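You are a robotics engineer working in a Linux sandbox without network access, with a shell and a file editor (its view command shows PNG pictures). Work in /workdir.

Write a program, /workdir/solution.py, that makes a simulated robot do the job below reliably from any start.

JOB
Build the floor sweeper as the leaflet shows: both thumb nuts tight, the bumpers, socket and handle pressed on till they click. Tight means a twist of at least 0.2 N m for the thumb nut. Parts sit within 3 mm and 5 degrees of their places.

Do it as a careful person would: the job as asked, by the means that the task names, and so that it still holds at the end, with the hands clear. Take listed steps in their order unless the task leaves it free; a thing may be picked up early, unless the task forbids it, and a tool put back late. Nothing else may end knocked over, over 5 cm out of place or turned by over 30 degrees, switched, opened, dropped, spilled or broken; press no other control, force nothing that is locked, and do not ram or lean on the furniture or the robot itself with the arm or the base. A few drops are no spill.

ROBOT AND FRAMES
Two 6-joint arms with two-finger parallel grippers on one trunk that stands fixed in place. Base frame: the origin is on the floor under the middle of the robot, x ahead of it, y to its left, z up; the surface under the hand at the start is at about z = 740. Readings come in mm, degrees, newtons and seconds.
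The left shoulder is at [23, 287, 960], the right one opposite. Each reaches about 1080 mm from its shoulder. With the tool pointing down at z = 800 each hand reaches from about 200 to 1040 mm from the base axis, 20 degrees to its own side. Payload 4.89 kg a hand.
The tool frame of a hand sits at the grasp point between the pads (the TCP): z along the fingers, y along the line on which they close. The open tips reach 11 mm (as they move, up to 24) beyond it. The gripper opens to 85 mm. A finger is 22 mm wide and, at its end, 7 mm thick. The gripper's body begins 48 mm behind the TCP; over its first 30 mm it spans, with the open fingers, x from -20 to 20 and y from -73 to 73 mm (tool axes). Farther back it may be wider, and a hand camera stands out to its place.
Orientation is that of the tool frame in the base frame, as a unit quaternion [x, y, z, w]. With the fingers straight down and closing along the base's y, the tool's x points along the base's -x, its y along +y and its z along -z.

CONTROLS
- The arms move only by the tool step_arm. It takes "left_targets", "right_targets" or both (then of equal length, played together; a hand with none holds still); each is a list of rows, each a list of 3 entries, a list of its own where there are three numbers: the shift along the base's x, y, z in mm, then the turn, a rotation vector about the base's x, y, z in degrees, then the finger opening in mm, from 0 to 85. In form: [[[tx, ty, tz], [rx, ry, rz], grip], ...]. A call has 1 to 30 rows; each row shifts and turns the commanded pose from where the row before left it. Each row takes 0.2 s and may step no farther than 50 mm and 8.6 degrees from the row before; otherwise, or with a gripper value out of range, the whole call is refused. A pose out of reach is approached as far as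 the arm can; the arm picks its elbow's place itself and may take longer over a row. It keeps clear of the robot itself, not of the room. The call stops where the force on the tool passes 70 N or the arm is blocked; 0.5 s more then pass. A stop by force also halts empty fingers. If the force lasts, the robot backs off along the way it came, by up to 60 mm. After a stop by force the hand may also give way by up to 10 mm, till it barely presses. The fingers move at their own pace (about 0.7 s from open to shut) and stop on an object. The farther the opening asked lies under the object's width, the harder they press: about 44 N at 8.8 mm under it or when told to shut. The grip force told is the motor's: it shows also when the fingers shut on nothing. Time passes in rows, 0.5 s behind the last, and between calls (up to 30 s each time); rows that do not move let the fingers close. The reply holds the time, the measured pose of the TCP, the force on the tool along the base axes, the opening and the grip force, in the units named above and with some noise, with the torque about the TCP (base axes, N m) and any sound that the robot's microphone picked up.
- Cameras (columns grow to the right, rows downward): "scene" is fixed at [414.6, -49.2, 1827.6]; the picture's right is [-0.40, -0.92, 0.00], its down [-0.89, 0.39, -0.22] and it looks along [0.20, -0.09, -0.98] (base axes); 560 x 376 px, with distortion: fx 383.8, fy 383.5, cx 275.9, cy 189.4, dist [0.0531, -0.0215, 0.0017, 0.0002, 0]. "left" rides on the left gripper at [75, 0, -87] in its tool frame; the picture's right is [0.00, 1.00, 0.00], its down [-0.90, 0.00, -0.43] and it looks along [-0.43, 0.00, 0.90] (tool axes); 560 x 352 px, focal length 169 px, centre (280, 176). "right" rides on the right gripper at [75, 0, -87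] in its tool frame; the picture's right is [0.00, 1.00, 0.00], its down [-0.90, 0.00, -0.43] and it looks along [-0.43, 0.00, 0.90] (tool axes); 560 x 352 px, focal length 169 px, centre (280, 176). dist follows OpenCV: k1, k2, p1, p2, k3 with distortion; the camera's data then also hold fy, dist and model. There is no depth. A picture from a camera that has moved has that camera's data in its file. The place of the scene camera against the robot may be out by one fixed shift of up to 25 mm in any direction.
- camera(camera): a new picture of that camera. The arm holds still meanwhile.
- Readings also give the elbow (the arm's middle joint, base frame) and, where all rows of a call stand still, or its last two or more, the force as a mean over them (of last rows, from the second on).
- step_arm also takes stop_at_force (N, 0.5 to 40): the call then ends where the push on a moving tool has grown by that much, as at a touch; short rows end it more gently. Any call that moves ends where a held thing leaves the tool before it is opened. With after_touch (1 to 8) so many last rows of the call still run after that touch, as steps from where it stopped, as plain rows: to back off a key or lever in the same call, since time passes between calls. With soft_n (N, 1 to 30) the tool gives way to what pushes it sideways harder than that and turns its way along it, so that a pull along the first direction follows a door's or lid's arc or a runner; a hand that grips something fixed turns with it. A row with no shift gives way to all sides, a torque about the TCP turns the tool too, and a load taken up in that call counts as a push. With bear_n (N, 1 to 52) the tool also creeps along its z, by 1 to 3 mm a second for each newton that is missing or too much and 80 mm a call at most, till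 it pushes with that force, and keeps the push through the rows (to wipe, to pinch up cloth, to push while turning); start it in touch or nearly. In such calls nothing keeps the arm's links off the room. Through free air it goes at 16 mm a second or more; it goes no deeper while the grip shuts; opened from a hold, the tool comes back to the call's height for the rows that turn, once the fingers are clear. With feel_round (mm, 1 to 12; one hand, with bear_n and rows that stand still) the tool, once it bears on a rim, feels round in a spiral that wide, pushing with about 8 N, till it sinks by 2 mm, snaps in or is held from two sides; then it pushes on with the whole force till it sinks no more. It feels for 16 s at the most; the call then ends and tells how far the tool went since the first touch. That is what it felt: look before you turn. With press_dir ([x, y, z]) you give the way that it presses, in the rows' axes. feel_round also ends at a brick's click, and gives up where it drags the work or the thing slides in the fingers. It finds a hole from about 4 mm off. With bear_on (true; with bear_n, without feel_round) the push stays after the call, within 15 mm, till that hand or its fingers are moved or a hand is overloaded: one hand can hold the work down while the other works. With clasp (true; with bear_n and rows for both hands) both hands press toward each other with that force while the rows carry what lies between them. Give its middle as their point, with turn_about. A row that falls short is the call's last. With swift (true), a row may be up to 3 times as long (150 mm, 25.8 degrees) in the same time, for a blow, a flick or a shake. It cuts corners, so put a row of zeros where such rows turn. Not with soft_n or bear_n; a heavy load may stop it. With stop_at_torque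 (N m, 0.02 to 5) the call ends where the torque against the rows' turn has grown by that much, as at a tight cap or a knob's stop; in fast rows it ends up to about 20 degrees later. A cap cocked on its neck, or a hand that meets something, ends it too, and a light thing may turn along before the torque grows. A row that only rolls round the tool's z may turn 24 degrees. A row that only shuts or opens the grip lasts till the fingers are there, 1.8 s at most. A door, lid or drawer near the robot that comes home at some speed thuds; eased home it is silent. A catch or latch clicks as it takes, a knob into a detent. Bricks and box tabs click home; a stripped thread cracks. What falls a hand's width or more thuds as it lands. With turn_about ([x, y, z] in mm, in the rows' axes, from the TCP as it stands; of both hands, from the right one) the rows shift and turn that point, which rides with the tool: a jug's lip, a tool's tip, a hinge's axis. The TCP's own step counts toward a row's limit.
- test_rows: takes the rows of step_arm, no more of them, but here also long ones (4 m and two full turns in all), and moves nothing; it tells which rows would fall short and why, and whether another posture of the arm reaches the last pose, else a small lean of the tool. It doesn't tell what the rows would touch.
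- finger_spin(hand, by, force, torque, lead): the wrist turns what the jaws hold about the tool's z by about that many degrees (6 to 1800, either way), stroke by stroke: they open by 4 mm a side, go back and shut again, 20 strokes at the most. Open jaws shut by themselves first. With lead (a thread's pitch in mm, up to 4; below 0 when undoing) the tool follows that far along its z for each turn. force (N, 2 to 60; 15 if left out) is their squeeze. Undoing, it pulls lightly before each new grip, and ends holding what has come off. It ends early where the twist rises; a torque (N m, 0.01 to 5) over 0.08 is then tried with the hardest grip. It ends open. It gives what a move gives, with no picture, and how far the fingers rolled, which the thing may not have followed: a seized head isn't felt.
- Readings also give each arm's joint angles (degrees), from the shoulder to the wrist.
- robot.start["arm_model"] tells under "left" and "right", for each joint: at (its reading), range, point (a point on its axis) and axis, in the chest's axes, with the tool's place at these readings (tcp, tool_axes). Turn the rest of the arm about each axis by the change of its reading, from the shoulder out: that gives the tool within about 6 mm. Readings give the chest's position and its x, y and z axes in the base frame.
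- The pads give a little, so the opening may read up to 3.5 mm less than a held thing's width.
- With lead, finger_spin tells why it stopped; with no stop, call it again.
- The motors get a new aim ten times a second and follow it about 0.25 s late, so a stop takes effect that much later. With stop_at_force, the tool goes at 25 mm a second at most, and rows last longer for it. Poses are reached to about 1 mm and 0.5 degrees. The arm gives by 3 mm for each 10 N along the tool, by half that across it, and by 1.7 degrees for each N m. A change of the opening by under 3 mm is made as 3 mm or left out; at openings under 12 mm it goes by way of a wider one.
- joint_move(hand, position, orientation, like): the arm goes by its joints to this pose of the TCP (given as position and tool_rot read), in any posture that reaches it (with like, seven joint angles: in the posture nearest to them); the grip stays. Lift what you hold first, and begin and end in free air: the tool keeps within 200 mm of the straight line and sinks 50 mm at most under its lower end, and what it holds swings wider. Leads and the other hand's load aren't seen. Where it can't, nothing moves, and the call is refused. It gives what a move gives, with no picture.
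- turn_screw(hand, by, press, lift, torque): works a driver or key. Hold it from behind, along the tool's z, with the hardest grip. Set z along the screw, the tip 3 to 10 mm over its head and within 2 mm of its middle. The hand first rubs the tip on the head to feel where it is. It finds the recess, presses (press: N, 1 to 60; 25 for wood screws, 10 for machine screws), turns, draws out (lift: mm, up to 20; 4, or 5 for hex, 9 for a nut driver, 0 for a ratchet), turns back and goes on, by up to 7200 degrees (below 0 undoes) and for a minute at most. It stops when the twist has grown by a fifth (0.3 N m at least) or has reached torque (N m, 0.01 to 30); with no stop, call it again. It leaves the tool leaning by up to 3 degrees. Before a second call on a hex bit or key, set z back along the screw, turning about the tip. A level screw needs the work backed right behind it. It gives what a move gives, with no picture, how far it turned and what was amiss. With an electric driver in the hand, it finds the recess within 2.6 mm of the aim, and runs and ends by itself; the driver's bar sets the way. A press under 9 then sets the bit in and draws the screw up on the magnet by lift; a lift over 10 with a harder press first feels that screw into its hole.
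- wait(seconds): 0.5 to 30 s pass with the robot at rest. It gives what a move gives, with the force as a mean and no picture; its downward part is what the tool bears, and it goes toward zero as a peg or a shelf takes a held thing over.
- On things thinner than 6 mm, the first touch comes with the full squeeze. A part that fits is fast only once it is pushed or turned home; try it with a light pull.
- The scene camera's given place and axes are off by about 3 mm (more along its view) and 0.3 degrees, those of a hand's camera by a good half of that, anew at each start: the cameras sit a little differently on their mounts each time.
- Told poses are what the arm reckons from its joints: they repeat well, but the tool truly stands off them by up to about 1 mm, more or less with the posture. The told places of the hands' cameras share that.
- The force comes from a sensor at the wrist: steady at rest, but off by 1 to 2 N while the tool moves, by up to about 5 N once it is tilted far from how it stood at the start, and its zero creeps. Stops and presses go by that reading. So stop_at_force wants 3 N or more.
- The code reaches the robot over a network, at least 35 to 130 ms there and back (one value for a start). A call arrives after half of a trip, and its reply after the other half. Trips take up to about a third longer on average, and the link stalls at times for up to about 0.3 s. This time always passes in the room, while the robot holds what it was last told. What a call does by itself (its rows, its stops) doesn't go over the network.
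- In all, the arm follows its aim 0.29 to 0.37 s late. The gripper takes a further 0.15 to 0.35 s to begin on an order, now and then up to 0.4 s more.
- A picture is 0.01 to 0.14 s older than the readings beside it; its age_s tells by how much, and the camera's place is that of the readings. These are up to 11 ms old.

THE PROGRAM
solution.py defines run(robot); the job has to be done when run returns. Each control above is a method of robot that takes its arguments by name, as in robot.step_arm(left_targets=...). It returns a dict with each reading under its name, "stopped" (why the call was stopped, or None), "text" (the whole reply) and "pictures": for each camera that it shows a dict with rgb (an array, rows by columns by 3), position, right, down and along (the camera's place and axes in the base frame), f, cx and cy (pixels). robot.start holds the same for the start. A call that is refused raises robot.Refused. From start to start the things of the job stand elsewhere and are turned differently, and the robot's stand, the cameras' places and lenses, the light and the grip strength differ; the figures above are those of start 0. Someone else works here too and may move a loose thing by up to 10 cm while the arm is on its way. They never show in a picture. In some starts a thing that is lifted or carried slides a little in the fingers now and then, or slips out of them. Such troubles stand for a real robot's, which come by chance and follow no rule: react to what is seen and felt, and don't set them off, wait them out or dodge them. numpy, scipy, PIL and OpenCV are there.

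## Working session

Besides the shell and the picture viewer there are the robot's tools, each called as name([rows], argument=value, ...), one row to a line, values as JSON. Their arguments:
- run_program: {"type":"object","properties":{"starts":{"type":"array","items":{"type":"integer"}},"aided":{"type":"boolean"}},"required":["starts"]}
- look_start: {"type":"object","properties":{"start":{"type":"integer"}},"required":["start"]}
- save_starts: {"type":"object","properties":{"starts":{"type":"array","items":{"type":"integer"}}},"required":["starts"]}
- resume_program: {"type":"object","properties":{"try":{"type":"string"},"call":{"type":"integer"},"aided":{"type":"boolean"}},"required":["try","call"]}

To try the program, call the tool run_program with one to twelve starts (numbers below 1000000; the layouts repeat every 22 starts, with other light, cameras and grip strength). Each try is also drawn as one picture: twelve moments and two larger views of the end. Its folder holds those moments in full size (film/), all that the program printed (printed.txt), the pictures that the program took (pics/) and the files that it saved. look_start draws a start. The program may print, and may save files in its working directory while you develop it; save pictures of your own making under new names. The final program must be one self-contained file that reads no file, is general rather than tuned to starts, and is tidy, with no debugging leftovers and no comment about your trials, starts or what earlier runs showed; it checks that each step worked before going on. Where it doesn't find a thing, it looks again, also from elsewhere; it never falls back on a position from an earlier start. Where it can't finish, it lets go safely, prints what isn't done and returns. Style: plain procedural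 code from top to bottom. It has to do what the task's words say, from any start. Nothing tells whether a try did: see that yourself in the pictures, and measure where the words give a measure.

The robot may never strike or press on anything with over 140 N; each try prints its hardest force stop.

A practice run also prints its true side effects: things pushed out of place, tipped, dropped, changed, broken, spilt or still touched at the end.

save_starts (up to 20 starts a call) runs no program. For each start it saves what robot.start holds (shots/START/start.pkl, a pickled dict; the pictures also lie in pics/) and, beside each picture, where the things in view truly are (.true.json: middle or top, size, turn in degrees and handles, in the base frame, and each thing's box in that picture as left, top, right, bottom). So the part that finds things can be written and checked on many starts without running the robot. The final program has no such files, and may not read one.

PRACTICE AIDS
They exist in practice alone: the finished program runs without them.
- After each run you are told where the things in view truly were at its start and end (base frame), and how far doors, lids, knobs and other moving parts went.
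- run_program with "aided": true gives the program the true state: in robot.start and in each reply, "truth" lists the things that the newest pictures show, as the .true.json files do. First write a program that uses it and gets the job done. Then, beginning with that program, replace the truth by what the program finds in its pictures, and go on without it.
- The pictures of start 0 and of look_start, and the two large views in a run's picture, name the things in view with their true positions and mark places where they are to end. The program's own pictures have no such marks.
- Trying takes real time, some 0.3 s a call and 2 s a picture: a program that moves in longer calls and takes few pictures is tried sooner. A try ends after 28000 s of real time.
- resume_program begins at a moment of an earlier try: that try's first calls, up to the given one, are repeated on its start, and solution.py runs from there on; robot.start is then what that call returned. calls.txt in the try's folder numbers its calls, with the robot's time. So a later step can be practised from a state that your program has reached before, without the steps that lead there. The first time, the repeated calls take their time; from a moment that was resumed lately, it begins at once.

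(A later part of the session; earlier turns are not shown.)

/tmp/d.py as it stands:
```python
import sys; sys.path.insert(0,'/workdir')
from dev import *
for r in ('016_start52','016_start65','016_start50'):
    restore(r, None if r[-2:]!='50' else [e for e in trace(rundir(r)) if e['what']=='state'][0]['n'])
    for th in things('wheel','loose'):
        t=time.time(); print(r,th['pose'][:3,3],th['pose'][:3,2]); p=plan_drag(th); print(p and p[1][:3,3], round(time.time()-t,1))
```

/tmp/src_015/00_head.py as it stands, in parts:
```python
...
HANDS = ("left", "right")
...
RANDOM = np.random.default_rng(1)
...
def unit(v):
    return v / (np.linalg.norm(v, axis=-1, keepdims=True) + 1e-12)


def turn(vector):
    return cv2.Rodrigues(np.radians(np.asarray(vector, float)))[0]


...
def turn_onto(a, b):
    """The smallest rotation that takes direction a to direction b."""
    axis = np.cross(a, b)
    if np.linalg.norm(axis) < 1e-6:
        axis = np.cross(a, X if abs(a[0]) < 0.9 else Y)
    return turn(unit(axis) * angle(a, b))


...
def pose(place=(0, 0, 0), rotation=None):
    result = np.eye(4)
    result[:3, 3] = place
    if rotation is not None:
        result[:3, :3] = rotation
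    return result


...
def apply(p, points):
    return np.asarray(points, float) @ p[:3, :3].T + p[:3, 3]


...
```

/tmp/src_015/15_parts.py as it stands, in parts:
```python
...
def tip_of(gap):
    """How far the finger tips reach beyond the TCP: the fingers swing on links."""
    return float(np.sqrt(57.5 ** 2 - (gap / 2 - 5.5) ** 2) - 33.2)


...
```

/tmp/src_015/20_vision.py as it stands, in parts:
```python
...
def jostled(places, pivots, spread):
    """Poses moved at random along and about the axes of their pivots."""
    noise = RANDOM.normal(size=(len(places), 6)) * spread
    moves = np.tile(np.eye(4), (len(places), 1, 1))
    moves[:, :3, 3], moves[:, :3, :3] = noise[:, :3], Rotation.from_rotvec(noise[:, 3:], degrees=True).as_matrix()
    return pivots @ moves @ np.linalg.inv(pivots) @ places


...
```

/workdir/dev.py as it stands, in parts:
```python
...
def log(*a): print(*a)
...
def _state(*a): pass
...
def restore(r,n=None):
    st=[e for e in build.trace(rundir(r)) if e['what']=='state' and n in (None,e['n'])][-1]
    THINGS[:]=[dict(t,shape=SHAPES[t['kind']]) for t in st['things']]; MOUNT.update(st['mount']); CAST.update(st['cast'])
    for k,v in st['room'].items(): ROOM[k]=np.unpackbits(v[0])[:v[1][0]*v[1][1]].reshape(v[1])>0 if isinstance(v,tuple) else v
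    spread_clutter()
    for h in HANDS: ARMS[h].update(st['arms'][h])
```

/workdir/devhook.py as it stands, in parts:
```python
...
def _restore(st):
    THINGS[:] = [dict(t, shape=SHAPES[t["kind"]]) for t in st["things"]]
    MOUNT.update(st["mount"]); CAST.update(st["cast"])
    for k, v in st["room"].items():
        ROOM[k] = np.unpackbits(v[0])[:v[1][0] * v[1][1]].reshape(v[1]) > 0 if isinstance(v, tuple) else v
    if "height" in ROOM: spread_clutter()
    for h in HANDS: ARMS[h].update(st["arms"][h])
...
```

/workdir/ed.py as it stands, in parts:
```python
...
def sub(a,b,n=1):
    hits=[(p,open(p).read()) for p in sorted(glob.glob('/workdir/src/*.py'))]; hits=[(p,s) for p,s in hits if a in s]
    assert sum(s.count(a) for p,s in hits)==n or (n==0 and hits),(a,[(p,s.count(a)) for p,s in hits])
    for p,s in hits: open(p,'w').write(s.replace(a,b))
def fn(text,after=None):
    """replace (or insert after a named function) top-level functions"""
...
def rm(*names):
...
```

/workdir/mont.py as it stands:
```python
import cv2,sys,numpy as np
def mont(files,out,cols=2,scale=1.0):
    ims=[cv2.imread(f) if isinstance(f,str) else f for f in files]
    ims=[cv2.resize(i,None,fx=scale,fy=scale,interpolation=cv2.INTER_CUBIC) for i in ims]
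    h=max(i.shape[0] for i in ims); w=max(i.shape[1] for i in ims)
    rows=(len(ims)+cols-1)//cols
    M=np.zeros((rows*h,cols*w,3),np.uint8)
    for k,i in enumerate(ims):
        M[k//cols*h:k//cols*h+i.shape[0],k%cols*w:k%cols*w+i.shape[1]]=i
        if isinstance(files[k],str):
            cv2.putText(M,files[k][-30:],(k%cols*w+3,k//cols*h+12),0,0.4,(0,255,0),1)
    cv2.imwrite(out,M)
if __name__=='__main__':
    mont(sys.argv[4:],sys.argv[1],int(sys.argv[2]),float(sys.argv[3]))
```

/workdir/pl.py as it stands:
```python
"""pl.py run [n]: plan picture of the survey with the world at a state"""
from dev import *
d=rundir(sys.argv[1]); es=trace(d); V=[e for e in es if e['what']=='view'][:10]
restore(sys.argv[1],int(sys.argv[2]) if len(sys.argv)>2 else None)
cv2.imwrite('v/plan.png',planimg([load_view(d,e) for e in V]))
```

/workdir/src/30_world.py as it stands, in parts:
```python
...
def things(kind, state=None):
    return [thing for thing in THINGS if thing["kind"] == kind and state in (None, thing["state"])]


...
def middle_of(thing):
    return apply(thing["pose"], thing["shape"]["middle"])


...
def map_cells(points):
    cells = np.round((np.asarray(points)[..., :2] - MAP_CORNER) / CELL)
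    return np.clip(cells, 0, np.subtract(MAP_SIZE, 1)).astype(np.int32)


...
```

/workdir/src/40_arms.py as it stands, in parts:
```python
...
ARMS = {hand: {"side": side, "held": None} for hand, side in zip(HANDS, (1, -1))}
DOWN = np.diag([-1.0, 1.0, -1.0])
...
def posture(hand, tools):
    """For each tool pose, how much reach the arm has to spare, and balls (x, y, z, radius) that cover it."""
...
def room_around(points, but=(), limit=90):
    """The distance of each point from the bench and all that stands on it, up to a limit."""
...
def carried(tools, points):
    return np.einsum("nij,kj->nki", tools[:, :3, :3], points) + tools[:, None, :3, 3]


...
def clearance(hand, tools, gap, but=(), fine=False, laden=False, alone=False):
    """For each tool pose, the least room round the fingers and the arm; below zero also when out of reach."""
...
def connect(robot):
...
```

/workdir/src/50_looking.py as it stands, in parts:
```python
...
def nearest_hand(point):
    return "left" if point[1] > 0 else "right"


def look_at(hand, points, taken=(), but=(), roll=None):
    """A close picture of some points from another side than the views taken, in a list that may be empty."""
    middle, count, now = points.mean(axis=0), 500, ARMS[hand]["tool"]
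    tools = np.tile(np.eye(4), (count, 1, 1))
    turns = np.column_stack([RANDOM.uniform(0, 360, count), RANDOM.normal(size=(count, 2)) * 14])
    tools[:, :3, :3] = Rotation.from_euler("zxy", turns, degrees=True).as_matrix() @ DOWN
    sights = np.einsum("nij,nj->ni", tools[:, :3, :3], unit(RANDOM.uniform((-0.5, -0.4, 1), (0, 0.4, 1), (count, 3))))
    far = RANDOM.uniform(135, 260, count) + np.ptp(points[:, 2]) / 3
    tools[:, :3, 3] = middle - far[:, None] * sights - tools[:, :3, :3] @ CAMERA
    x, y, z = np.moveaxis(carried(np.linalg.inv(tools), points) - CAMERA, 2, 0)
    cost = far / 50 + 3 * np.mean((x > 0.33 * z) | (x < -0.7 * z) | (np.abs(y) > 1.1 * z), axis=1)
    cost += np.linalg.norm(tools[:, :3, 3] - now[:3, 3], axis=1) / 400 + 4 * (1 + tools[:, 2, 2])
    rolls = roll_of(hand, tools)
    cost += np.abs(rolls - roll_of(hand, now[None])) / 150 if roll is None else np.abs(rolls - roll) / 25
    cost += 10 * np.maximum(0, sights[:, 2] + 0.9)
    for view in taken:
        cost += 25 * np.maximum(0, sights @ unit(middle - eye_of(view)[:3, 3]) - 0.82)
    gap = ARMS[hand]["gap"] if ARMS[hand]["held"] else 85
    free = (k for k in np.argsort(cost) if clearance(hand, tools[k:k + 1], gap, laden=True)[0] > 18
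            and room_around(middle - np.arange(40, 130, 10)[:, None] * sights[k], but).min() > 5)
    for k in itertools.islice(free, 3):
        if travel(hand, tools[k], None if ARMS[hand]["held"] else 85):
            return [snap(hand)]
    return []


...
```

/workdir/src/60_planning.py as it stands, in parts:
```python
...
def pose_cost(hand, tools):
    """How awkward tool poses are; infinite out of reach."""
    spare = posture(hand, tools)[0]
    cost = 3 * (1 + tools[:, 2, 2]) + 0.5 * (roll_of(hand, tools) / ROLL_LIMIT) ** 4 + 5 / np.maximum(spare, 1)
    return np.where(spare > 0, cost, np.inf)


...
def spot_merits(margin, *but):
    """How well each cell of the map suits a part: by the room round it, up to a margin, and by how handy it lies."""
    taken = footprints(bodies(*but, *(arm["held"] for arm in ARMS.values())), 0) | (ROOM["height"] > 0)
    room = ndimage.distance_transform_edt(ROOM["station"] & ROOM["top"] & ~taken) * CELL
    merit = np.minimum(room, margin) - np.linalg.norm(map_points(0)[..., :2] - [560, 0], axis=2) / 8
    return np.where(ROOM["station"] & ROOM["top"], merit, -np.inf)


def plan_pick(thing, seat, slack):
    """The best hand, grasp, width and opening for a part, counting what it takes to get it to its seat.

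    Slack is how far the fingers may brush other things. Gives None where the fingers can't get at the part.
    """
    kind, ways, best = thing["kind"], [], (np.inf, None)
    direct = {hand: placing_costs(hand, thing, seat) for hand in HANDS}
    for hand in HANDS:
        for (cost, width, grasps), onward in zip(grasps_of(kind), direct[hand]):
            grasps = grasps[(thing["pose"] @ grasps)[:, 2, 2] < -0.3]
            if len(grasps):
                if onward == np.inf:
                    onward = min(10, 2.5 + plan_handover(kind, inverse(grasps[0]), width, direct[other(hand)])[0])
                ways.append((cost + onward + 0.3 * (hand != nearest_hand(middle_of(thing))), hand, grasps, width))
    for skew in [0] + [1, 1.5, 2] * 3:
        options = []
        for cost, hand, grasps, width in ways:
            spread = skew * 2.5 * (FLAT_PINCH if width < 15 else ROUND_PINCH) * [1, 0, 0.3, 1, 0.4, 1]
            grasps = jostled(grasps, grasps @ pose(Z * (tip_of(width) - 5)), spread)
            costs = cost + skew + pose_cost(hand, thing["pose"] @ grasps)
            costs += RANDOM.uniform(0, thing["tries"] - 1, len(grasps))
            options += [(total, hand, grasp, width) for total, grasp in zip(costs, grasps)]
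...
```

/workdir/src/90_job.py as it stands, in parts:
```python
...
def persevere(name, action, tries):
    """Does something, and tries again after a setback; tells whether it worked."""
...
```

```bash
cd /workdir && python3 pl.py 016_start65 && python3 - <<'E'
import cv2
im=cv2.imread('v/plan.png'); print(im.shape)
cv2.imwrite('v/a.png',cv2.resize(im[0:330,400:900],None,fx=2.4,fy=2.4))
E
cat > /tmp/d2.py <<'E'
import sys; sys.path.insert(0,'/workdir')
from dev import *
restore('016_start65')
for th in things('wheel','loose'):
    points=apply(th["pose"], th["shape"]["hull"][::4]); print(points[:,2].min(),points[:,2].max())
    points[:, 2] = np.maximum(points[:, 2], points[:, 2].min() + 3)
    print(room_around(points,[th]).min())
    print([(yaw,round(room_around(points+(turn(Z*yaw)@X*np.arange(5,36,5)[:,None])[:,None],[th]).min(),1)) for yaw in range(0,360,20)])
E
python3 /tmp/d2.py | sed 's/np.float64//g'
```

```text
(580, 940, 3)
740.303827228139 767.5559563466013
0.7011569693049751
[(0, (2.9)), (20, (3.3)), (40, (3.3)), (60, (2.3)), (80, (1.2)), (100, (-3.4)), (120, (-4.0)), (140, (-4.0)), (160, (-4.0)), (180, (-4.0)), (200, (-4.0)), (220, (-6.0)), (240, (-6.3)), (260, (-6.2)), (280, (-5.9)), (300, (-6.1)), (320, (-3.7)), (340, (0.3))]
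740.440274649848 768.3102045234295
2.000133514404297
[(0, (1.5)), (20, (-1.7)), (40, (-6.1)), (60, (-6.1)), (80, (-6.1)), (100, (-6.3)), (120, (-6.0)), (140, (-4.6)), (160, (-9.0)), (180, (-6.8)), (200, (-4.0)), (220, (-3.2)), (240, (-0.5)), (260, (2.8)), (280, (3.4)), (300, (3.4)), (320, (3.4)), (340, (3.0))]
```

View /workdir/v/a.png

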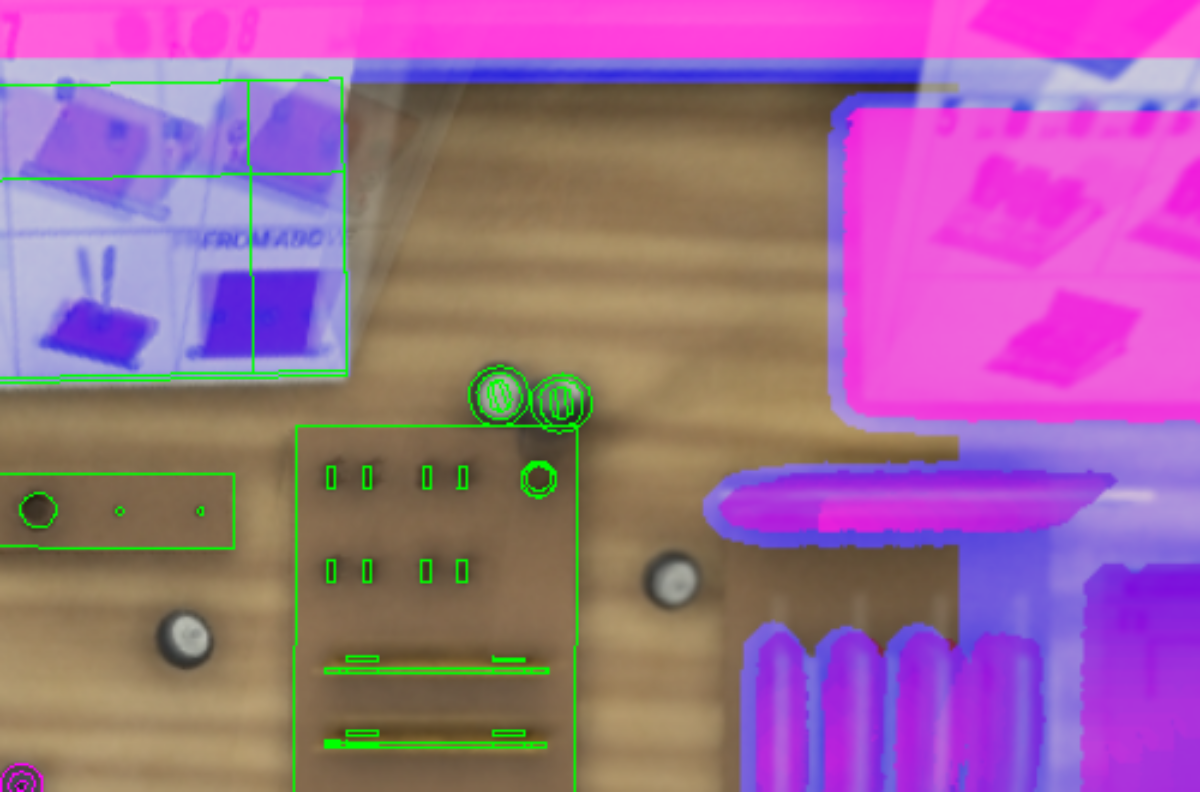

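```bash
cd /workdir && cat > /tmp/d3.py <<'E'
import sys; sys.path.insert(0,'/workdir')
from dev import *
restore('016_start65')
print(things('handle')[0]['pose'][:3,3])
for th in things('wheel','loose'):
  for hand in HANDS:
    tools = jostled(np.tile(pose(rotation=DOWN), (3000, 1, 1)), np.eye(4), (0, 0, 0, 0, 0, 360))
    tools = jostled(tools, np.eye(4), (0, 0, 0, 35, 35, 0))
    tools[:,:3,3]=middle_of(th)+Z*10-tools[:,:3,2]*24
    tools=tools[pose_cost(hand,tools)<99]
    c=np.array([clearance(hand,t[None],0,[th],fine=True,alone=True)[0] for t in tools])
    print(th['pose'][:3,3],hand,len(tools),(c>2).sum())
    for k in np.argsort(-c)[:5]: print('   ',round(c[k],1),tools[k,:3,2],tools[k,:3,0],posture(hand,tools[k:k+1])[0])
E
python3 /tmp/d3.py
```

```text
[ 861.99 -262.15  747.63]
[ 914.27 -236.49  754.18] left 34 2
    3.2 [ 0.66 -0.52 -0.55] [0.72 0.22 0.65] [5.07]
    2.0 [ 0.53 -0.61 -0.58] [ 0.68  0.72 -0.13] [1.67]
    0.6 [ 0.65 -0.55 -0.52] [0.66 0.08 0.75] [5.48]
    0.6 [ 0.61 -0.58 -0.54] [0.7  0.71 0.02] [4.79]
    -0.1 [ 0.61 -0.52 -0.6 ] [0.67 0.74 0.03] [3.52]
[ 914.27 -236.49  754.18] right 1362 132
    10.0 [ 0.03 -0.31 -0.95] [ 0.93 -0.35  0.14] [25.08]
    10.0 [ 0.11 -0.34 -0.93] [-0.68  0.66 -0.32] [44.7]
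    10.0 [ 0.04 -0.27 -0.96] [ 0.41 -0.87  0.26] [30.4]
    10.0 [ 0.15 -0.37 -0.92] [-0.95 -0.32 -0.03] [52.42]
    10.0 [-0.09 -0.12 -0.99] [ 0.84 -0.55 -0.01] [6.35]
[ 909.78 -276.29  754.47] left 0 0
[ 909.78 -276.29  754.47] right 1438 21
    7.9 [-0.07 -0.33 -0.94] [ 0.9   0.39 -0.21] [12.]
    7.9 [ 0.14  0.33 -0.93] [ 0.18 -0.94 -0.3 ] [100.22]
    7.5 [ 0.22  0.36 -0.91] [ 0.33 -0.9  -0.27] [121.09]
    7.1 [-0.14 -0.2  -0.97] [-0.42 -0.87  0.24] [1.18]
    6.8 [-0.1  -0.38 -0.92] [-0.37  0.87 -0.33] [1.15]
```

```bash
cd /workdir && cat > /tmp/p.py <<'E'
import sys; sys.path.insert(0,'/workdir')
from ed import *
rm('plan_drag')
fn('''
def free_shifts(thing):
    """The straight shifts over the bench that a part has room for, each with a cost; the best first."""
    middle, points = middle_of(thing), apply(thing["pose"], thing["shape"]["hull"][::4])
    points[:, 2] = np.maximum(points[:, 2], points[:, 2].min() + 3)
    need, merits, shifts = np.clip(room_around(points, [thing]).min(), -3, 0) - 0.5, spot_merits(60, thing), []
    for yaw, far in itertools.product(range(0, 360, 10), (20, 35, 60, 90, 120)):
        steps = turn(Z * yaw) @ X * np.arange(5, far + 1, 5)[:, None]
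        merit = merits[tuple(map_cells(middle + steps[-1]))] + room_around(middle + steps[-1:] + Z * 130, (), 130)[0]
        if merit > -np.inf and room_around(points + steps[:, None], [thing]).min() > need:
            shifts.append((far / 150 - merit / 25, steps[-1]))
    return sorted(shifts, key=lambda shift: shift[0])


def plan_drag(thing):
    """A hand, a tool pose with the shut tips behind a part's middle, and a shift toward more room; or None."""
    heights, best = apply(thing["pose"], thing["shape"]["corners"])[:, 2], (np.inf, None)
    for (cost, shift), hand in itertools.product(free_shifts(thing), HANDS):
        if cost + 1 >= best[0]:
            break
        tools = random_tools(400, 25)
        corners = carried(tools, np.array([[x, y, tip_of(0)] for x in (-11, 11) for y in (-7.5, 7.5)]))
        leading = np.exp(corners @ (unit(shift) - Z) / 5)[..., None]
        leading /= leading.sum(axis=1, keepdims=True)
        spot = middle_of(thing) - unit(shift) * 0.6 * np.median(thing["shape"]["half"])
        tools[:, :3, 3] = spot - np.sum(corners * leading, axis=1)
        tools[:, 2, 3] = max(heights.min() + 5, heights.max() - 22) - corners[..., 2].min(axis=1)
        costs = cost + pose_cost(hand, tools) + 2 * leading.max(axis=(1, 2))
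        for by in (0 * Z, shift, 40 * Z, shift + 40 * Z, shift / 3, shift / 1.5):
            keep = (costs < best[0]) & (posture(hand, pose(by) @ tools)[0] > 0)
            if keep.any():
                keep[keep] = clearance(hand, pose(by) @ tools[keep], 0, [thing], fine=True, alone=True) > 2
            costs[~keep] = np.inf
        if costs.min() < best[0]:
            best = (costs.min(), (hand, tools[costs.argmin()], shift))
            log("drag", hand, cost, best[0], shift, best[1][1][:3, 2], best[1][1][:3, 0])
    return best[1]
''',after='plan_pick')
fn('''
def random_tools(count, lean):
    """Tool poses at the origin that point about downward, at any yaw."""
    tools = np.tile(np.eye(4), (count, 1, 1))
    turns = np.column_stack([RANDOM.uniform(0, 360, count), RANDOM.normal(size=(count, 2)) * lean])
    tools[:, :3, :3] = Rotation.from_euler("zxy", turns, degrees=True).as_matrix() @ DOWN
    return tools
''',after='nearest_hand')
sub('''    tools = np.tile(np.eye(4), (count, 1, 1))
    turns = np.column_stack([RANDOM.uniform(0, 360, count), RANDOM.normal(size=(count, 2)) * 14])
    tools[:, :3, :3] = Rotation.from_euler("zxy", turns, degrees=True).as_matrix() @ DOWN
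''','''    tools = random_tools(count, 14)
''')
E
python3 /tmp/p.py; python3 /tmp/d.py
```

```text
016_start52 [1005.38 -248.17  754.38] [-0.47 -0.18  0.86]
drag right -3.00845799257249 0.06347449003335481 [-60.   0.   0.] [ 0.72 -0.12 -0.68] [ 0.58 -0.43  0.69]
[1007.72 -245.01  772.24] 3.1
016_start65 [ 914.27 -236.49  754.18] [-0.46 -0.13  0.88]
None 8.8
016_start65 [ 909.78 -276.29  754.47] [0.51 0.07 0.86]
None 10.7
016_start50 [ 858.42 -339.51  751.56] [0.48 0.01 0.88]
drag right -2.094345509319896 -0.6717899777559112 [  41.04 -112.76    0.  ] [ 0.26 -0.45 -0.85] [ 0.17  0.89 -0.42]
[ 848.98 -311.5   771.2 ] 4.1
016_start50 [ 615.62 -457.44  752.5 ] [-0.36  0.27  0.89]
drag left -4.473527905764663 -1.7417079309590056 [-120.    0.    0.] [ 0.53 -0.47 -0.7 ] [0.81 0.03 0.59]
drag right -4.473527905764663 -3.3941487418849094 [-120.    0.    0.] [ 0.14 -0.   -0.99] [-0.02  1.   -0.01]
[ 630.58 -457.85  769.77] 0.6
016_start50 [ 766.48 -511.73  752.39] [ 0.04 -0.4   0.92]
None 11.5
016_start50 [ 806.42 -469.98  751.73] [ 0.43 -0.09  0.9 ]
drag right -1.107861770311776 0.1778997979884841 [18.79 -6.84  0.  ] [ 0.47 -0.19 -0.86] [ 0.17  0.98 -0.13]
[ 781.46 -460.02  769.9 ] 4.4
```

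```bash
cd /workdir && cat > /tmp/d4.py <<'E'
import sys; sys.path.insert(0,'/workdir')
from dev import *
restore('016_start65')
for thing in things('wheel','loose'):
    fs=free_shifts(thing); print(len(fs))
    heights=apply(thing["pose"], thing["shape"]["corners"])[:, 2]; hand='right'
    for cost,shift in fs[::4]:
        tools = random_tools(400, 25)
        corners = carried(tools, np.array([[x, y, tip_of(0)] for x in (-11, 11) for y in (-7.5, 7.5)]))
        leading = np.exp(corners @ (unit(shift) - Z) / 5)[..., None]
        leading /= leading.sum(axis=1, keepdims=True)
        spot = middle_of(thing) - unit(shift) * 0.6 * np.median(thing["shape"]["half"])
        tools[:, :3, 3] = spot - np.sum(corners * leading, axis=1)
        tools[:, 2, 3] = max(heights.min() + 5, heights.max() - 22) - corners[..., 2].min(axis=1)
        costs = cost + pose_cost(hand, tools) + 2 * leading.max(axis=(1, 2)); n=[]
        for by in (0 * Z, shift, 40 * Z, shift + 40 * Z, shift / 3, shift / 1.5):
            keep = (costs < 99) & (posture(hand, pose(by) @ tools)[0] > 0); n.append(int(keep.sum()))
            if keep.any():
                keep[keep] = clearance(hand, pose(by) @ tools[keep], 0, [thing], fine=True, alone=True) > 2
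            costs[~keep] = np.inf; n.append(int(keep.sum()))
        print(shift,n)
E
python3 /tmp/d4.py
```

```text
56
[ 84.57 -30.78   0.  ] [245, 0, 0, 0, 0, 0, 0, 0, 0, 0, 0, 0]
[90.  0.  0.] [239, 0, 0, 0, 0, 0, 0, 0, 0, 0, 0, 0]
[56.38 20.52  0.  ] [233, 0, 0, 0, 0, 0, 0, 0, 0, 0, 0, 0]
[88.63 15.63  0.  ] [255, 0, 0, 0, 0, 0, 0, 0, 0, 0, 0, 0]
[34.47  6.08  0.  ] [233, 0, 0, 0, 0, 0, 0, 0, 0, 0, 0, 0]
[45.96 38.57  0.  ] [247, 0, 0, 0, 0, 0, 0, 0, 0, 0, 0, 0]
[17.5  30.31  0.  ] [239, 0, 0, 0, 0, 0, 0, 0, 0, 0, 0, 0]
[ 32.89 -11.97   0.  ] [271, 0, 0, 0, 0, 0, 0, 0, 0, 0, 0, 0]
[10.   17.32  0.  ] [234, 0, 0, 0, 0, 0, 0, 0, 0, 0, 0, 0]
[ 6.84 18.79  0.  ] [243, 0, 0, 0, 0, 0, 0, 0, 0, 0, 0, 0]
[19.7  -3.47  0.  ] [227, 0, 0, 0, 0, 0, 0, 0, 0, 0, 0, 0]
[30.   51.96  0.  ] [234, 0, 0, 0, 0, 0, 0, 0, 0, 0, 0, 0]
[  0. 120.   0.] [231, 0, 0, 0, 0, 0, 0, 0, 0, 0, 0, 0]
[57.85 68.94  0.  ] [233, 0, 0, 0, 0, 0, 0, 0, 0, 0, 0, 0]
68
[ 88.63 -15.63   0.  ] [265, 0, 0, 0, 0, 0, 0, 0, 0, 0, 0, 0]
[88.63 15.63  0.  ] [254, 0, 0, 0, 0, 0, 0, 0, 0, 0, 0, 0]
[ 51.96 -30.     0.  ] [254, 0, 0, 0, 0, 0, 0, 0, 0, 0, 0, 0]
[ 59.09 -10.42   0.  ] [264, 0, 0, 0, 0, 0, 0, 0, 0, 0, 0, 0]
[60.  0.  0.] [249, 0, 0, 0, 0, 0, 0, 0, 0, 0, 0, 0]
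[120.   0.   0.] [250, 0, 0, 0, 0, 0, 0, 0, 0, 0, 0, 0]
[ 10.42 -59.09   0.  ] [235, 0, 0, 0, 0, 0, 0, 0, 0, 0, 0, 0]
[ 30.31 -17.5    0.  ] [244, 0, 0, 0, 0, 0, 0, 0, 0, 0, 0, 0]
[-10.42 -59.09   0.  ] [228, 0, 0, 0, 0, 0, 0, 0, 0, 0, 0, 0]
[35.  0.  0.] [263, 0, 0, 0, 0, 0, 0, 0, 0, 0, 0, 0]
[34.47  6.08  0.  ] [255, 0, 0, 0, 0, 0, 0, 0, 0, 0, 0, 0]
[ -0. -90.   0.] [228, 0, 0, 0, 0, 0, 0, 0, 0, 0, 0, 0]
[19.7  -3.47  0.  ] [257, 0, 0, 0, 0, 0, 0, 0, 0, 0, 0, 0]
[ 10.   -17.32   0.  ] [236, 0, 0, 0, 0, 0, 0, 0, 0, 0, 0, 0]
[  3.47 -19.7    0.  ] [244, 0, 0, 0, 0, 0, 0, 0, 0, 0, 0, 0]
[-15.63 -88.63   0.  ] [209, 0, 0, 0, 0, 0, 0, 0, 0, 0, 0, 0]
[-10.   -17.32   0.  ] [218, 0, 0, 0, 0, 0, 0, 0, 0, 0, 0, 0]
```

```bash
cd /workdir && cat > /tmp/p.py <<'E'
import sys; sys.path.insert(0,'/workdir')
from ed import *
sub('''    heights, best = apply(thing["pose"], thing["shape"]["corners"])[:, 2], (np.inf, None)
''','''    best = (np.inf, None)
''')
sub('max(heights.min() + 5, heights.max() - 22) - corners','spot[2] - corners')
E
python3 /tmp/p.py; python3 /tmp/d.py
```

```text
016_start52 [1005.38 -248.17  754.38] [-0.47 -0.18  0.86]
drag right -3.00845799257249 0.06270433572036849 [-60.   0.   0.] [ 0.72 -0.12 -0.68] [ 0.58 -0.43  0.69]
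[1007.72 -245.01  780.14] 2.2
016_start65 [ 914.27 -236.49  754.18] [-0.46 -0.13  0.88]
drag right -4.2904492440981965 -2.5657449377779056 [ 84.57 -30.78   0.  ] [ 0.42 -0.4  -0.82] [-0.81  0.25 -0.54]
[ 886.96 -224.28  781.32] 0.9
016_start65 [ 909.78 -276.29  754.47] [0.51 0.07 0.86]
drag right -1.623530003457965 0.6756417722365154 [ 17.5  -30.31   0.  ] [-0.07 -0.38 -0.92] [ 0.87  0.42 -0.24]
[ 897.31 -255.4   781.55] 7.1
016_start50 [ 858.42 -339.51  751.56] [0.48 0.01 0.88]
drag right -3.837637797473673 -2.544455233353945 [ 91.93 -77.13   0.  ] [ 0.44 -0.27 -0.86] [-0.46  0.75 -0.47]
[ 835.82 -320.24  778.89] 0.9
016_start50 [ 615.62 -457.44  752.5 ] [-0.36  0.27  0.89]
drag left -4.473527905764663 -2.1168788549284825 [-120.    0.    0.] [ 0.45 -0.64 -0.63] [-0.78  0.06 -0.62]
drag right -4.473527905764663 -3.388981745902049 [-120.    0.    0.] [ 0.05 -0.18 -0.98] [-0.98  0.17 -0.09]
[ 636.32 -454.79  778.3 ] 0.9
016_start50 [ 766.48 -511.73  752.39] [ 0.04 -0.4   0.92]
None 11.7
016_start50 [ 806.42 -469.98  751.73] [ 0.43 -0.09  0.9 ]
drag right -1.3732226589412144 0.018771671537930912 [ 32.89 -11.97   0.  ] [ 0.62 -0.24 -0.75] [-0.73 -0.53 -0.44]
[ 779.5  -460.79  778.27] 2.3
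```

```bash
cd /workdir && cat > /tmp/p.py <<'E'
import sys; sys.path.insert(0,'/workdir')
from ed import *
fn('''
def tips_get_at(hand, tools, thing):
    """Which tool poses are in reach, with the shut fingers clear of all but one part."""
    free = posture(hand, tools)[0] > 0
    if free.any():
        free[free] = clearance(hand, tools[free], 0, [thing], fine=True, alone=True) > 2
    return free
''',after='plan_pick')
fn('''
def free_shifts(thing):
    """The straight shifts over the bench that a part has room for, each with a cost; the best first."""
    middle, points = middle_of(thing), apply(thing["pose"], thing["shape"]["hull"][::4])
    points[:, 2] = np.maximum(points[:, 2], points[:, 2].min() + 3)
    need, merits = np.clip(room_around(points, [thing]).min(), -3, 0) - 0.5, spot_merits(50, thing)
    tools, shifts = random_tools(100, 22) @ pose(-Z * 40), []
    for yaw, far in itertools.product(range(0, 360, 10), (20, 35, 60, 90, 120)):
        steps = turn(Z * yaw) @ X * np.arange(5, far + 1, 5)[:, None]
        end = middle + steps[-1]
        if room_around(points + steps[:, None], [thing]).min() > need:
            access = tips_get_at(nearest_hand(end), pose(end) @ tools, thing).mean()
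            shifts.append((far / 150 - merits[tuple(map_cells(end))] / 25 - 6 * np.sqrt(access), steps[-1]))
    return sorted(shifts, key=lambda shift: shift[0])


def plan_drag(thing):
    """A hand, a tool pose with the shut tips behind a part's middle, and a shift toward more room; or None."""
    best = (np.inf, None)
    for (cost, shift), hand in itertools.product(free_shifts(thing), HANDS):
        if cost + 1 >= best[0]:
            break
        tools = random_tools(400, 25)
        corners = carried(tools, np.array([[x, y, tip_of(0)] for x in (-11, 11) for y in (-7.5, 7.5)]))
        leading = np.exp(corners @ (unit(shift) - Z) / 5)[..., None]
        leading /= leading.sum(axis=1, keepdims=True)
        spot = middle_of(thing) - unit(shift) * 0.6 * np.median(thing["shape"]["half"])
        tools[:, :3, 3] = spot - np.sum(corners * leading, axis=1)
        tools[:, 2, 3] = spot[2] - corners[..., 2].min(axis=1)
        costs = cost + pose_cost(hand, tools) + 2 * leading.max(axis=(1, 2))
        for by in (0 * Z, shift, 40 * Z, shift + 40 * Z, shift / 3, shift / 1.5):
            left = np.flatnonzero(costs < best[0])
            if len(left):
                costs[left[~tips_get_at(hand, pose(by) @ tools[left], thing)]] = np.inf
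        if costs.min() < best[0]:
            best = (costs.min(), (hand, tools[costs.argmin()], shift))
            log("drag", hand, cost, best[0], shift, best[1][1][:3, 2], best[1][1][:3, 0])
    return best[1]
''')
E
python3 /tmp/p.py; python3 /tmp/d.py
cat > e7.py <<'E'
def devrun(robot):
    connect(robot); _restore(_ST)
    for h in HANDS: ARMS[h]["aim"] = ARMS[h]["tool"]
    while things("wheel","loose") and persevere("wheel", functools.partial(add_part, "wheel"), 6): _state("wheel")
E
python3 build.py dev e7.py 016_start52 182; sed -n 181,184p runs/016_start52/calls.txt | cut -c1-150
```

```text
016_start52 [1005.38 -248.17  754.38] [-0.47 -0.18  0.86]
drag right -1.0815326709373556 2.1731204324143656 [-59.09  10.42   0.  ] [ 0.77 -0.16 -0.61] [ 0.35 -0.7   0.62]
[1005.25 -249.26  779.63] 2.9
016_start65 [ 914.27 -236.49  754.18] [-0.46 -0.13  0.88]
drag right -1.314741139728834 0.8412174524899513 [26.81 22.5   0.  ] [ 0.39 -0.52 -0.76] [-0.89  0.01 -0.46]
drag right -1.2032953076884114 0.7384702595572628 [22.5  26.81  0.  ] [ 0.3  -0.6  -0.74] [-0.86  0.17 -0.48]
[ 897.95 -236.59  780.8 ] 1.9
016_start65 [ 909.78 -276.29  754.47] [0.51 0.07 0.86]
None 8.5
016_start50 [ 858.42 -339.51  751.56] [0.48 0.01 0.88]
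drag right -2.7146086155459876 -1.5304041453986246 [  0. 120.   0.] [ 0.27 -0.07 -0.96] [-0.93 -0.28 -0.25]
[ 852.83 -356.03  778.38] 2.0
016_start50 [ 615.62 -457.44  752.5 ] [-0.36  0.27  0.89]
drag left -3.846067839707599 -1.4599075558573829 [-51.96 -30.     0.  ] [ 0.36 -0.46 -0.81] [-0.05 -0.88  0.48]
drag right -3.846067839707599 -2.7761424097028264 [-51.96 -30.     0.  ] [-0.08 -0.04 -1.  ] [-0.84 -0.54  0.08]
[ 636.4  -445.48  777.45] 2.2
016_start50 [ 766.48 -511.73  752.39] [ 0.04 -0.4   0.92]
None 11.4
016_start50 [ 806.42 -469.98  751.73] [ 0.43 -0.09  0.9 ]
drag right -0.9565637072189896 1.8001988919747514 [-120.    0.    0.] [ 0.75 -0.06 -0.66] [0.66 0.15 0.74]
drag right -0.62919035865391 1.7720026941560303 [-59.09  10.42   0.  ] [ 0.58 -0.24 -0.78] [-0.81 -0.29 -0.51]
drag right -0.47974251569279414 1.6189715491674912 [-88.63  15.63   0.  ] [ 0.67 -0.2  -0.71] [ 0.18  0.98 -0.1 ]
drag right -0.09062461663097476 1.3253305973686822 [19.7  -3.47  0.  ] [ 0.58 -0.19 -0.79] [-0.53  0.65 -0.54]
[ 778.74 -463.7   778.82] 2.4
2197 lines
181 454.0 s step_arm
182 455.2 s step_arm
183 461.9 s step_arm
184 469.3 s step_arm
```

resume_program(try="016_start52", call=182, aided=true)

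```text
start 52: the program ran to its end; ended at 668 s after 41 calls; force stops 0; side effects: none; picture: runs/017_start52/film.png
truly, at the start (base frame, mm): sweeper chassis middle [606.0, -20.0, 768.0], turned 179.0 degrees; brush roller middle [642.0, -185.0, 758.0], turned -154.0 degrees; drive wheel middle [736.0, -200.0, 769.0], turned -66.0 degrees; drive wheel middle [543.0, -280.0, 757.0], turned 21.0 degrees; drive wheel middle [1011.0, -239.0, 755.0], turned -71.0 degrees; drive wheel middle [959.0, -326.0, 754.0], turned -86.0 degrees; brush comb middle [661.0, -294.0, 761.0], turned -66.0 degrees; dust pan middle [825.0, 233.0, 756.0], turned -79.0 degrees; brush comb middle [704.0, -275.0, 761.0], turned -66.0 degrees; dust pan middle [951.0, 362.0, 756.0], turned 140.0 degrees; sweeper cover middle [618.0, 229.0, 757.0], turned 43.0 degrees; thumb nut middle [908.0, 149.0, 752.0], turned 61.0 degrees; corner bumper middle [948.0, 256.0, 747.0], turned -14.0 degrees; thumb nut middle [783.0, 129.0, 747.0], turned 175.0 degrees; corner bumper middle [816.0, -45.0, 747.0], turned -36.0 degrees; handle socket middle [809.0, 54.0, 752.0], turned -155.0 degrees
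truly, at the end (base frame, mm): sweeper chassis middle [606.0, -20.0, 768.0], turned 179.0 degrees; brush roller middle [607.0, -20.0, 759.0], turned 179.0 degrees; drive wheel middle [689.0, -62.0, 759.0], turned -1.0 degrees; drive wheel middle [522.0, -58.0, 759.0], turned 179.0 degrees; drive wheel middle [1027.0, -238.0, 754.0], turned -57.0 degrees; brush comb middle [661.0, -294.0, 761.0], turned -66.0 degrees; dust pan middle [825.0, 233.0, 756.0], turned -79.0 degrees; brush comb middle [704.0, -275.0, 761.0], turned -66.0 degrees; dust pan middle [951.0, 362.0, 756.0], turned 140.0 degrees; sweeper cover middle [618.0, 229.0, 757.0], turned 43.0 degrees; thumb nut middle [908.0, 149.0, 752.0], turned 61.0 degrees; corner bumper middle [948.0, 256.0, 747.0], turned -14.0 degrees; thumb nut middle [783.0, 129.0, 747.0], turned 175.0 degrees; corner bumper middle [816.0, -45.0, 747.0], turned -36.0 degrees; handle socket middle [809.0, 54.0, 752.0], turned -155.0 degrees; telescopic handle middle [840.0, -287.0, 853.0], turned -66.0 degrees
wheel: the wheel had to be drawn into the open first
wheel: the fingers can't get at the wheel
wheel: the fingers can't get at the wheel
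wheel: the fingers can't get at the wheel
wheel: the fingers can't get at the wheel
wheel: the fingers can't get at the wheel
calls 41 clock 667.7 real 709 cpu 107
```

```bash
cd /workdir && cut -c1-230 runs/017_start52/log.txt | grep -v "\. view" | head -60; cat sm.py | head -30
```

```text
[0 0s] route left 0 70
[1 463s]    . step left 30 0.00  p (399.30 559.90 1088.90) F (-0.10 0.10 0.10) T (-0.03 -0.03 -0.01) gap 0.00 39.80 
[2 464s]    . step left 2 0.00  p (400.50 559.80 1090.30) F (0.10 0.10 0.50) T (-0.05 0.03 -0.03) gap 0.00 40.40 
[2 464s] route right 20 3 5
[3 472s]    . step right 30 85.00  p (505.90 -450.60 1057.40) F (-0.60 0.20 -0.40) T (-0.02 -0.10 -0.01) gap 85.30 0.10 
[4 478s]    . step right 30 85.00  p (913.50 -188.80 913.40) F (-0.70 0.10 0.30) T (-0.02 -0.14 -0.02) gap 85.30 0.00 
[5 481s]    . step right 12 85.00  p (943.50 -204.70 849.80) F (-0.30 0.50 0.00) T (-0.06 -0.08 -0.01) gap 85.30 0.00 
[6 481s] route right 20 3 5
[7 489s]    . step right 30 85.00  p (938.50 -211.80 970.00) F (-0.50 0.90 -0.80) T (-0.12 -0.11 0.01) gap 85.30 0.10 
[8 496s]    . step right 30 85.00  p (954.30 -315.50 894.50) F (0.00 0.50 -0.80) T (-0.10 -0.02 -0.01) gap 85.30 0.20 
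[9 498s]    . step right 10 85.00  p (956.10 -272.10 803.20) F (-0.20 0.30 -0.40) T (-0.03 -0.04 0.01) gap 85.30 0.10 
[10 498s] refind wheel [1011.23 -238.87  754.82] [-0.12  0.35  0.93] (0.41 0.41) moved 3.81
[10 498s] drag right 2.43 4.71 [18.79  6.84  0.  ] [ 0.75 -0.14 -0.65] [-0.32  0.79 -0.53]
[10 498s] route right 0 70
[11 516s]    . step right 18 0.00  p (984.20 -247.20 821.40) F (0.00 2.40 -0.50) T (-0.23 -0.10 -0.18) gap 0.00 39.90 
[12 517s]    . step right 3 0.00  p (984.20 -247.30 821.30) F (0.10 2.10 -0.80) T (-0.21 -0.12 -0.15) gap 0.00 40.30 
[13 521s]    . step right 17 0.00 {'stop_at_force': 3} p (983.60 -247.30 780.80) F (-0.80 1.50 0.60) T (-0.20 -0.12 -0.13) gap 0.00 40.60 
[13 521s] drag touch 0.41 [-0.8  1.5  0.6]
[14 523s]    . step right 5 0.00 {'stop_at_force': 9} p (1002.80 -240.20 780.20) F (-0.40 2.10 -0.40) T (-0.21 -0.11 -0.17) gap 0.00 40.30 
[15 524s]    . step right 3 0.00  p (1002.90 -240.20 819.90) F (0.20 1.90 -1.00) T (-0.18 -0.13 -0.14) gap 0.00 40.40 
[15 524s] TROUBLE wheel the wheel had to be drawn into the open first
[16 527s]    . step right 9 0.00 {'stop_at_force': 15} p (973.10 -235.30 845.10) F (0.00 2.20 -0.90) T (-0.22 -0.14 -0.17) gap 0.00 39.70 
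[16 527s] route right 0 110
[17 533s]    . step right 28 85.00  p (952.30 -264.00 863.40) F (-0.20 0.20 -0.20) T (-0.03 -0.05 0.01) gap 85.30 0.00 
[18 533s] route right 0 170
[19 541s]    . step right 30 85.00  p (958.80 -218.40 935.10) F (-0.10 0.00 -0.60) T (0.00 -0.05 0.01) gap 85.30 0.00 
[20 547s]    . step right 26 85.00  p (963.60 -182.30 870.20) F (0.10 0.40 -0.10) T (-0.04 -0.01 0.01) gap 85.30 0.00 
[21 547s] refind wheel [1026.63 -237.6   754.19] [-0.27  0.39  0.88] (0.82 0.82) moved 6.99
[21 547s] TROUBLE wheel the fingers can't get at the wheel
[21 547s] route right 0 0
[22 569s]    . step right 15 85.00  p (935.80 -245.70 866.40) F (-0.10 0.30 -0.50) T (-0.03 -0.02 0.02) gap 85.30 0.00 
[23 569s] route right 0 0
[24 573s]    . step right 15 85.00  p (954.70 -173.50 851.20) F (-0.40 0.50 -0.60) T (-0.06 -0.13 0.01) gap 85.30 0.10 
[25 573s] refind wheel [1027.07 -237.64  753.93] [-0.26  0.39  0.88] (0.83 0.83) moved 0.51
[25 573s] TROUBLE wheel the fingers can't get at the wheel
[25 573s] route right 0 0
[26 596s]    . step right 17 85.00  p (951.60 -239.20 821.60) F (0.20 0.80 -0.50) T (-0.11 0.00 -0.02) gap 85.30 0.00 
[27 596s] route right 6 3 2
[28 603s]    . step right 30 85.00  p (897.70 -192.70 949.90) F (-0.60 0.60 -0.80) T (-0.09 -0.14 0.00) gap 85.30 0.00 
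[29 610s]    . step right 28 85.00  p (957.80 -259.20 851.60) F (-0.20 0.60 -0.20) T (-0.07 -0.07 0.01) gap 85.30 0.10 
[30 611s]    . step right 2 85.00  p (957.70 -259.30 853.80) F (0.10 0.00 -0.60) T (0.00 -0.04 0.01) gap 85.30 0.10 
[31 611s] refind wheel [1026.3  -237.81  755.13] [-0.27  0.4   0.88] (0.73 0.73) moved 1.43
[31 611s] TROUBLE wheel the fingers can't get at the wheel
[31 611s] route right 0 0
[32 630s]    . step right 6 85.00  p (950.60 -288.70 861.50) F (0.10 0.50 -0.30) T (-0.06 -0.02 0.01) gap 85.30 0.10 
[33 630s] route right 22 4 3
[34 637s]    . step right 30 85.00  p (938.10 -264.10 933.10) F (-0.10 0.00 -0.60) T (0.01 -0.07 0.01) gap 85.30 0.10 
[35 644s]    . step right 30 85.00  p (928.80 -215.50 894.50) F (-0.30 0.50 -0.90) T (-0.08 -0.08 0.00) gap 85.30 0.00 
[36 646s]    . step right 7 85.00  p (957.50 -269.10 820.80) F (-0.20 0.40 -0.50) T (-0.05 -0.07 0.02) gap 85.30 0.10 
[37 646s] refind wheel [1026.59 -238.08  754.44] [ 0.27 -0.39 -0.88] (0.79 0.79) moved 0.80
[37 646s] TROUBLE wheel the fingers can't get at the wheel
[37 646s] route right 0 0
[38 665s]    . step right 5 85.00  p (951.00 -211.50 829.90) F (-0.20 0.50 -0.60) T (-0.06 -0.08 0.00) gap 85.30 0.00 
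[39 665s] route right 0 0
[40 668s]    . step right 7 85.00  p (954.00 -247.50 816.30) F (-0.10 0.60 -0.50) T (-0.08 -0.02 0.00) gap 85.30 0.10 
[41 668s] refind wheel [1026.81 -237.6   753.  ] [ 0.27 -0.39 -0.88] (0.86 0.86) moved 1.54
[41 668s] TROUBLE wheel the fingers can't get at the wheel
[41 668s] STATE end
"""sm.py run:n[:tag] ... -> overlays of the fits marked at those calls"""
from dev import *
ims=[]; size=int(os.environ.get('S',380))
for a in sys.argv[1:]:
    r,ns,*tag=a.split(':'); d=rundir(r); es=trace(d); V={e['n']:e for e in es if e['what']=='view'}
    for n in map(int,ns.split(',')):
        if tag==['raw']: ims.append(cv2.resize(cv2.imread(V[n]['file']),None,fx=size/560,fy=size/560)); continue
        for e in es:
            if e['what']=='fit' and e['n']==n and (not tag or e['tag']==tag[0]):
                set_world(e); sh=SHAPES[e['kind']]
                me=min(things(e['kind']) or [None],key=lambda t:t and apart(t['pose'],e['place'])[0])
                for k in e['views']:
                    im=overlay(load_view(d,V[k]),sh,e['place'],bodies(me),size,int(os.environ.get('M',12)))
                    cv2.putText(im,'%s %d %s'%(r[-3:],k,e['tag']),(3,12),0,.45,(255,255,0),1); ims.append(im)
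mont(ims,'v/a.png',min(len(ims),int(os.environ.get('C',4))))
```

```bash
cd /workdir && cat > /tmp/d4.py <<'E'
import sys; sys.path.insert(0,'/workdir')
from dev import *
restore('016_start52',182)
for thing in things('wheel','loose'):
    thing['pose']=pose([1011.23,-238.87,754.82],turn_onto(Z,np.array([-0.12,0.35,0.93])))
    fs=free_shifts(thing); print(len(fs)); hand='right'
    for cost,shift in fs[:12]:
        tools = random_tools(6000, 35)
        corners = carried(tools, np.array([[x, y, tip_of(0)] for x in (-11, 11) for y in (-7.5, 7.5)]))
        leading = np.exp(corners @ (unit(shift) - Z) / 5)[..., None]
        leading /= leading.sum(axis=1, keepdims=True)
        spot = middle_of(thing) - unit(shift) * 0.6 * np.median(thing["shape"]["half"])
        tools[:, :3, 3] = spot - np.sum(corners * leading, axis=1)
        tools[:, 2, 3] = spot[2] - corners[..., 2].min(axis=1)
        costs = cost + pose_cost(hand, tools) + 2 * leading.max(axis=(1, 2)); n=[]
        for by in (0 * Z, shift, 20 * Z, shift + 20 * Z, 40 * Z, shift + 40 * Z, shift / 3, shift / 1.5):
            keep = (costs < 99) & (posture(hand, pose(by) @ tools)[0] > 0); n.append(int(keep.sum()))
            if keep.any():
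                keep[keep] = clearance(hand, pose(by) @ tools[keep], 0, [thing], fine=True, alone=True) > 2
            costs[~keep] = np.inf; n.append(int(keep.sum()))
        print(round(cost,1),shift,n,tools[costs.argmin(),:3,2],tools[costs.argmin(),:3,0],posture(hand,tools[costs.argmin()][None])[0])
E
python3 /tmp/d4.py
```

```text
113
-1.3 [-84.57 -30.78   0.  ] [1180, 0, 0, 0, 0, 0, 0, 0, 0, 0, 0, 0, 0, 0, 0, 0] [ 0.22 -0.51 -0.83] [-0.03  0.85 -0.53] [-50.35]
-1.3 [-56.38 -20.52   0.  ] [1237, 0, 0, 0, 0, 0, 0, 0, 0, 0, 0, 0, 0, 0, 0, 0] [ 0.53  0.64 -0.55] [ 0.05 -0.68 -0.73] [61.12]
-1.2 [-77.94 -45.     0.  ] [1194, 0, 0, 0, 0, 0, 0, 0, 0, 0, 0, 0, 0, 0, 0, 0] [ 0.03  0.96 -0.27] [ 0.38 -0.26 -0.89] [-100.]
-1.1 [-51.96 -30.     0.  ] [1211, 0, 0, 0, 0, 0, 0, 0, 0, 0, 0, 0, 0, 0, 0, 0] [-0.59  0.25 -0.77] [-0.68 -0.67  0.29] [-238.15]
-0.9 [-45.96 -38.57   0.  ] [1232, 0, 0, 0, 0, 0, 0, 0, 0, 0, 0, 0, 0, 0, 0, 0] [ 0.64  0.26 -0.72] [-0.51  0.85 -0.15] [84.56]
-0.8 [-68.94 -57.85   0.  ] [1224, 0, 0, 0, 0, 0, 0, 0, 0, 0, 0, 0, 0, 0, 0, 0] [-0.41 -0.12 -0.91] [ 0.12 -0.99  0.08] [-193.49]
-0.7 [-38.57 -45.96   0.  ] [1282, 0, 0, 0, 0, 0, 0, 0, 0, 0, 0, 0, 0, 0, 0, 0] [ 0.57 -0.38 -0.73] [ 0.05  0.9  -0.43] [30.44]
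-0.6 [-91.93 -77.13   0.  ] [1278, 0, 0, 0, 0, 0, 0, 0, 0, 0, 0, 0, 0, 0, 0, 0] [-0.08  0.98 -0.18] [0.27 0.2  0.94] [-100.]
-0.6 [-57.85 -68.94   0.  ] [1357, 0, 0, 0, 0, 0, 0, 0, 0, 0, 0, 0, 0, 0, 0, 0] [-0.12 -0.25 -0.96] [-0.78 -0.58  0.25] [-122.1]
-0.4 [-77.13 -91.93   0.  ] [1263, 0, 0, 0, 0, 0, 0, 0, 0, 0, 0, 0, 0, 0, 0, 0] [ 0.11 -0.99  0.01] [-0.86 -0.09  0.5 ] [-100.]
-0.4 [ -60.   -103.92    0.  ] [1266, 0, 0, 0, 0, 0, 0, 0, 0, 0, 0, 0, 0, 0, 0, 0] [-0.1  -0.88 -0.45] [ 0.14 -0.47  0.87] [-100.]
-0.4 [-30.   -51.96   0.  ] [1275, 0, 0, 0, 0, 0, 0, 0, 0, 0, 0, 0, 0, 0, 0, 0] [-0.98  0.11 -0.18] [-0.16  0.18  0.97] [-398.45]
```

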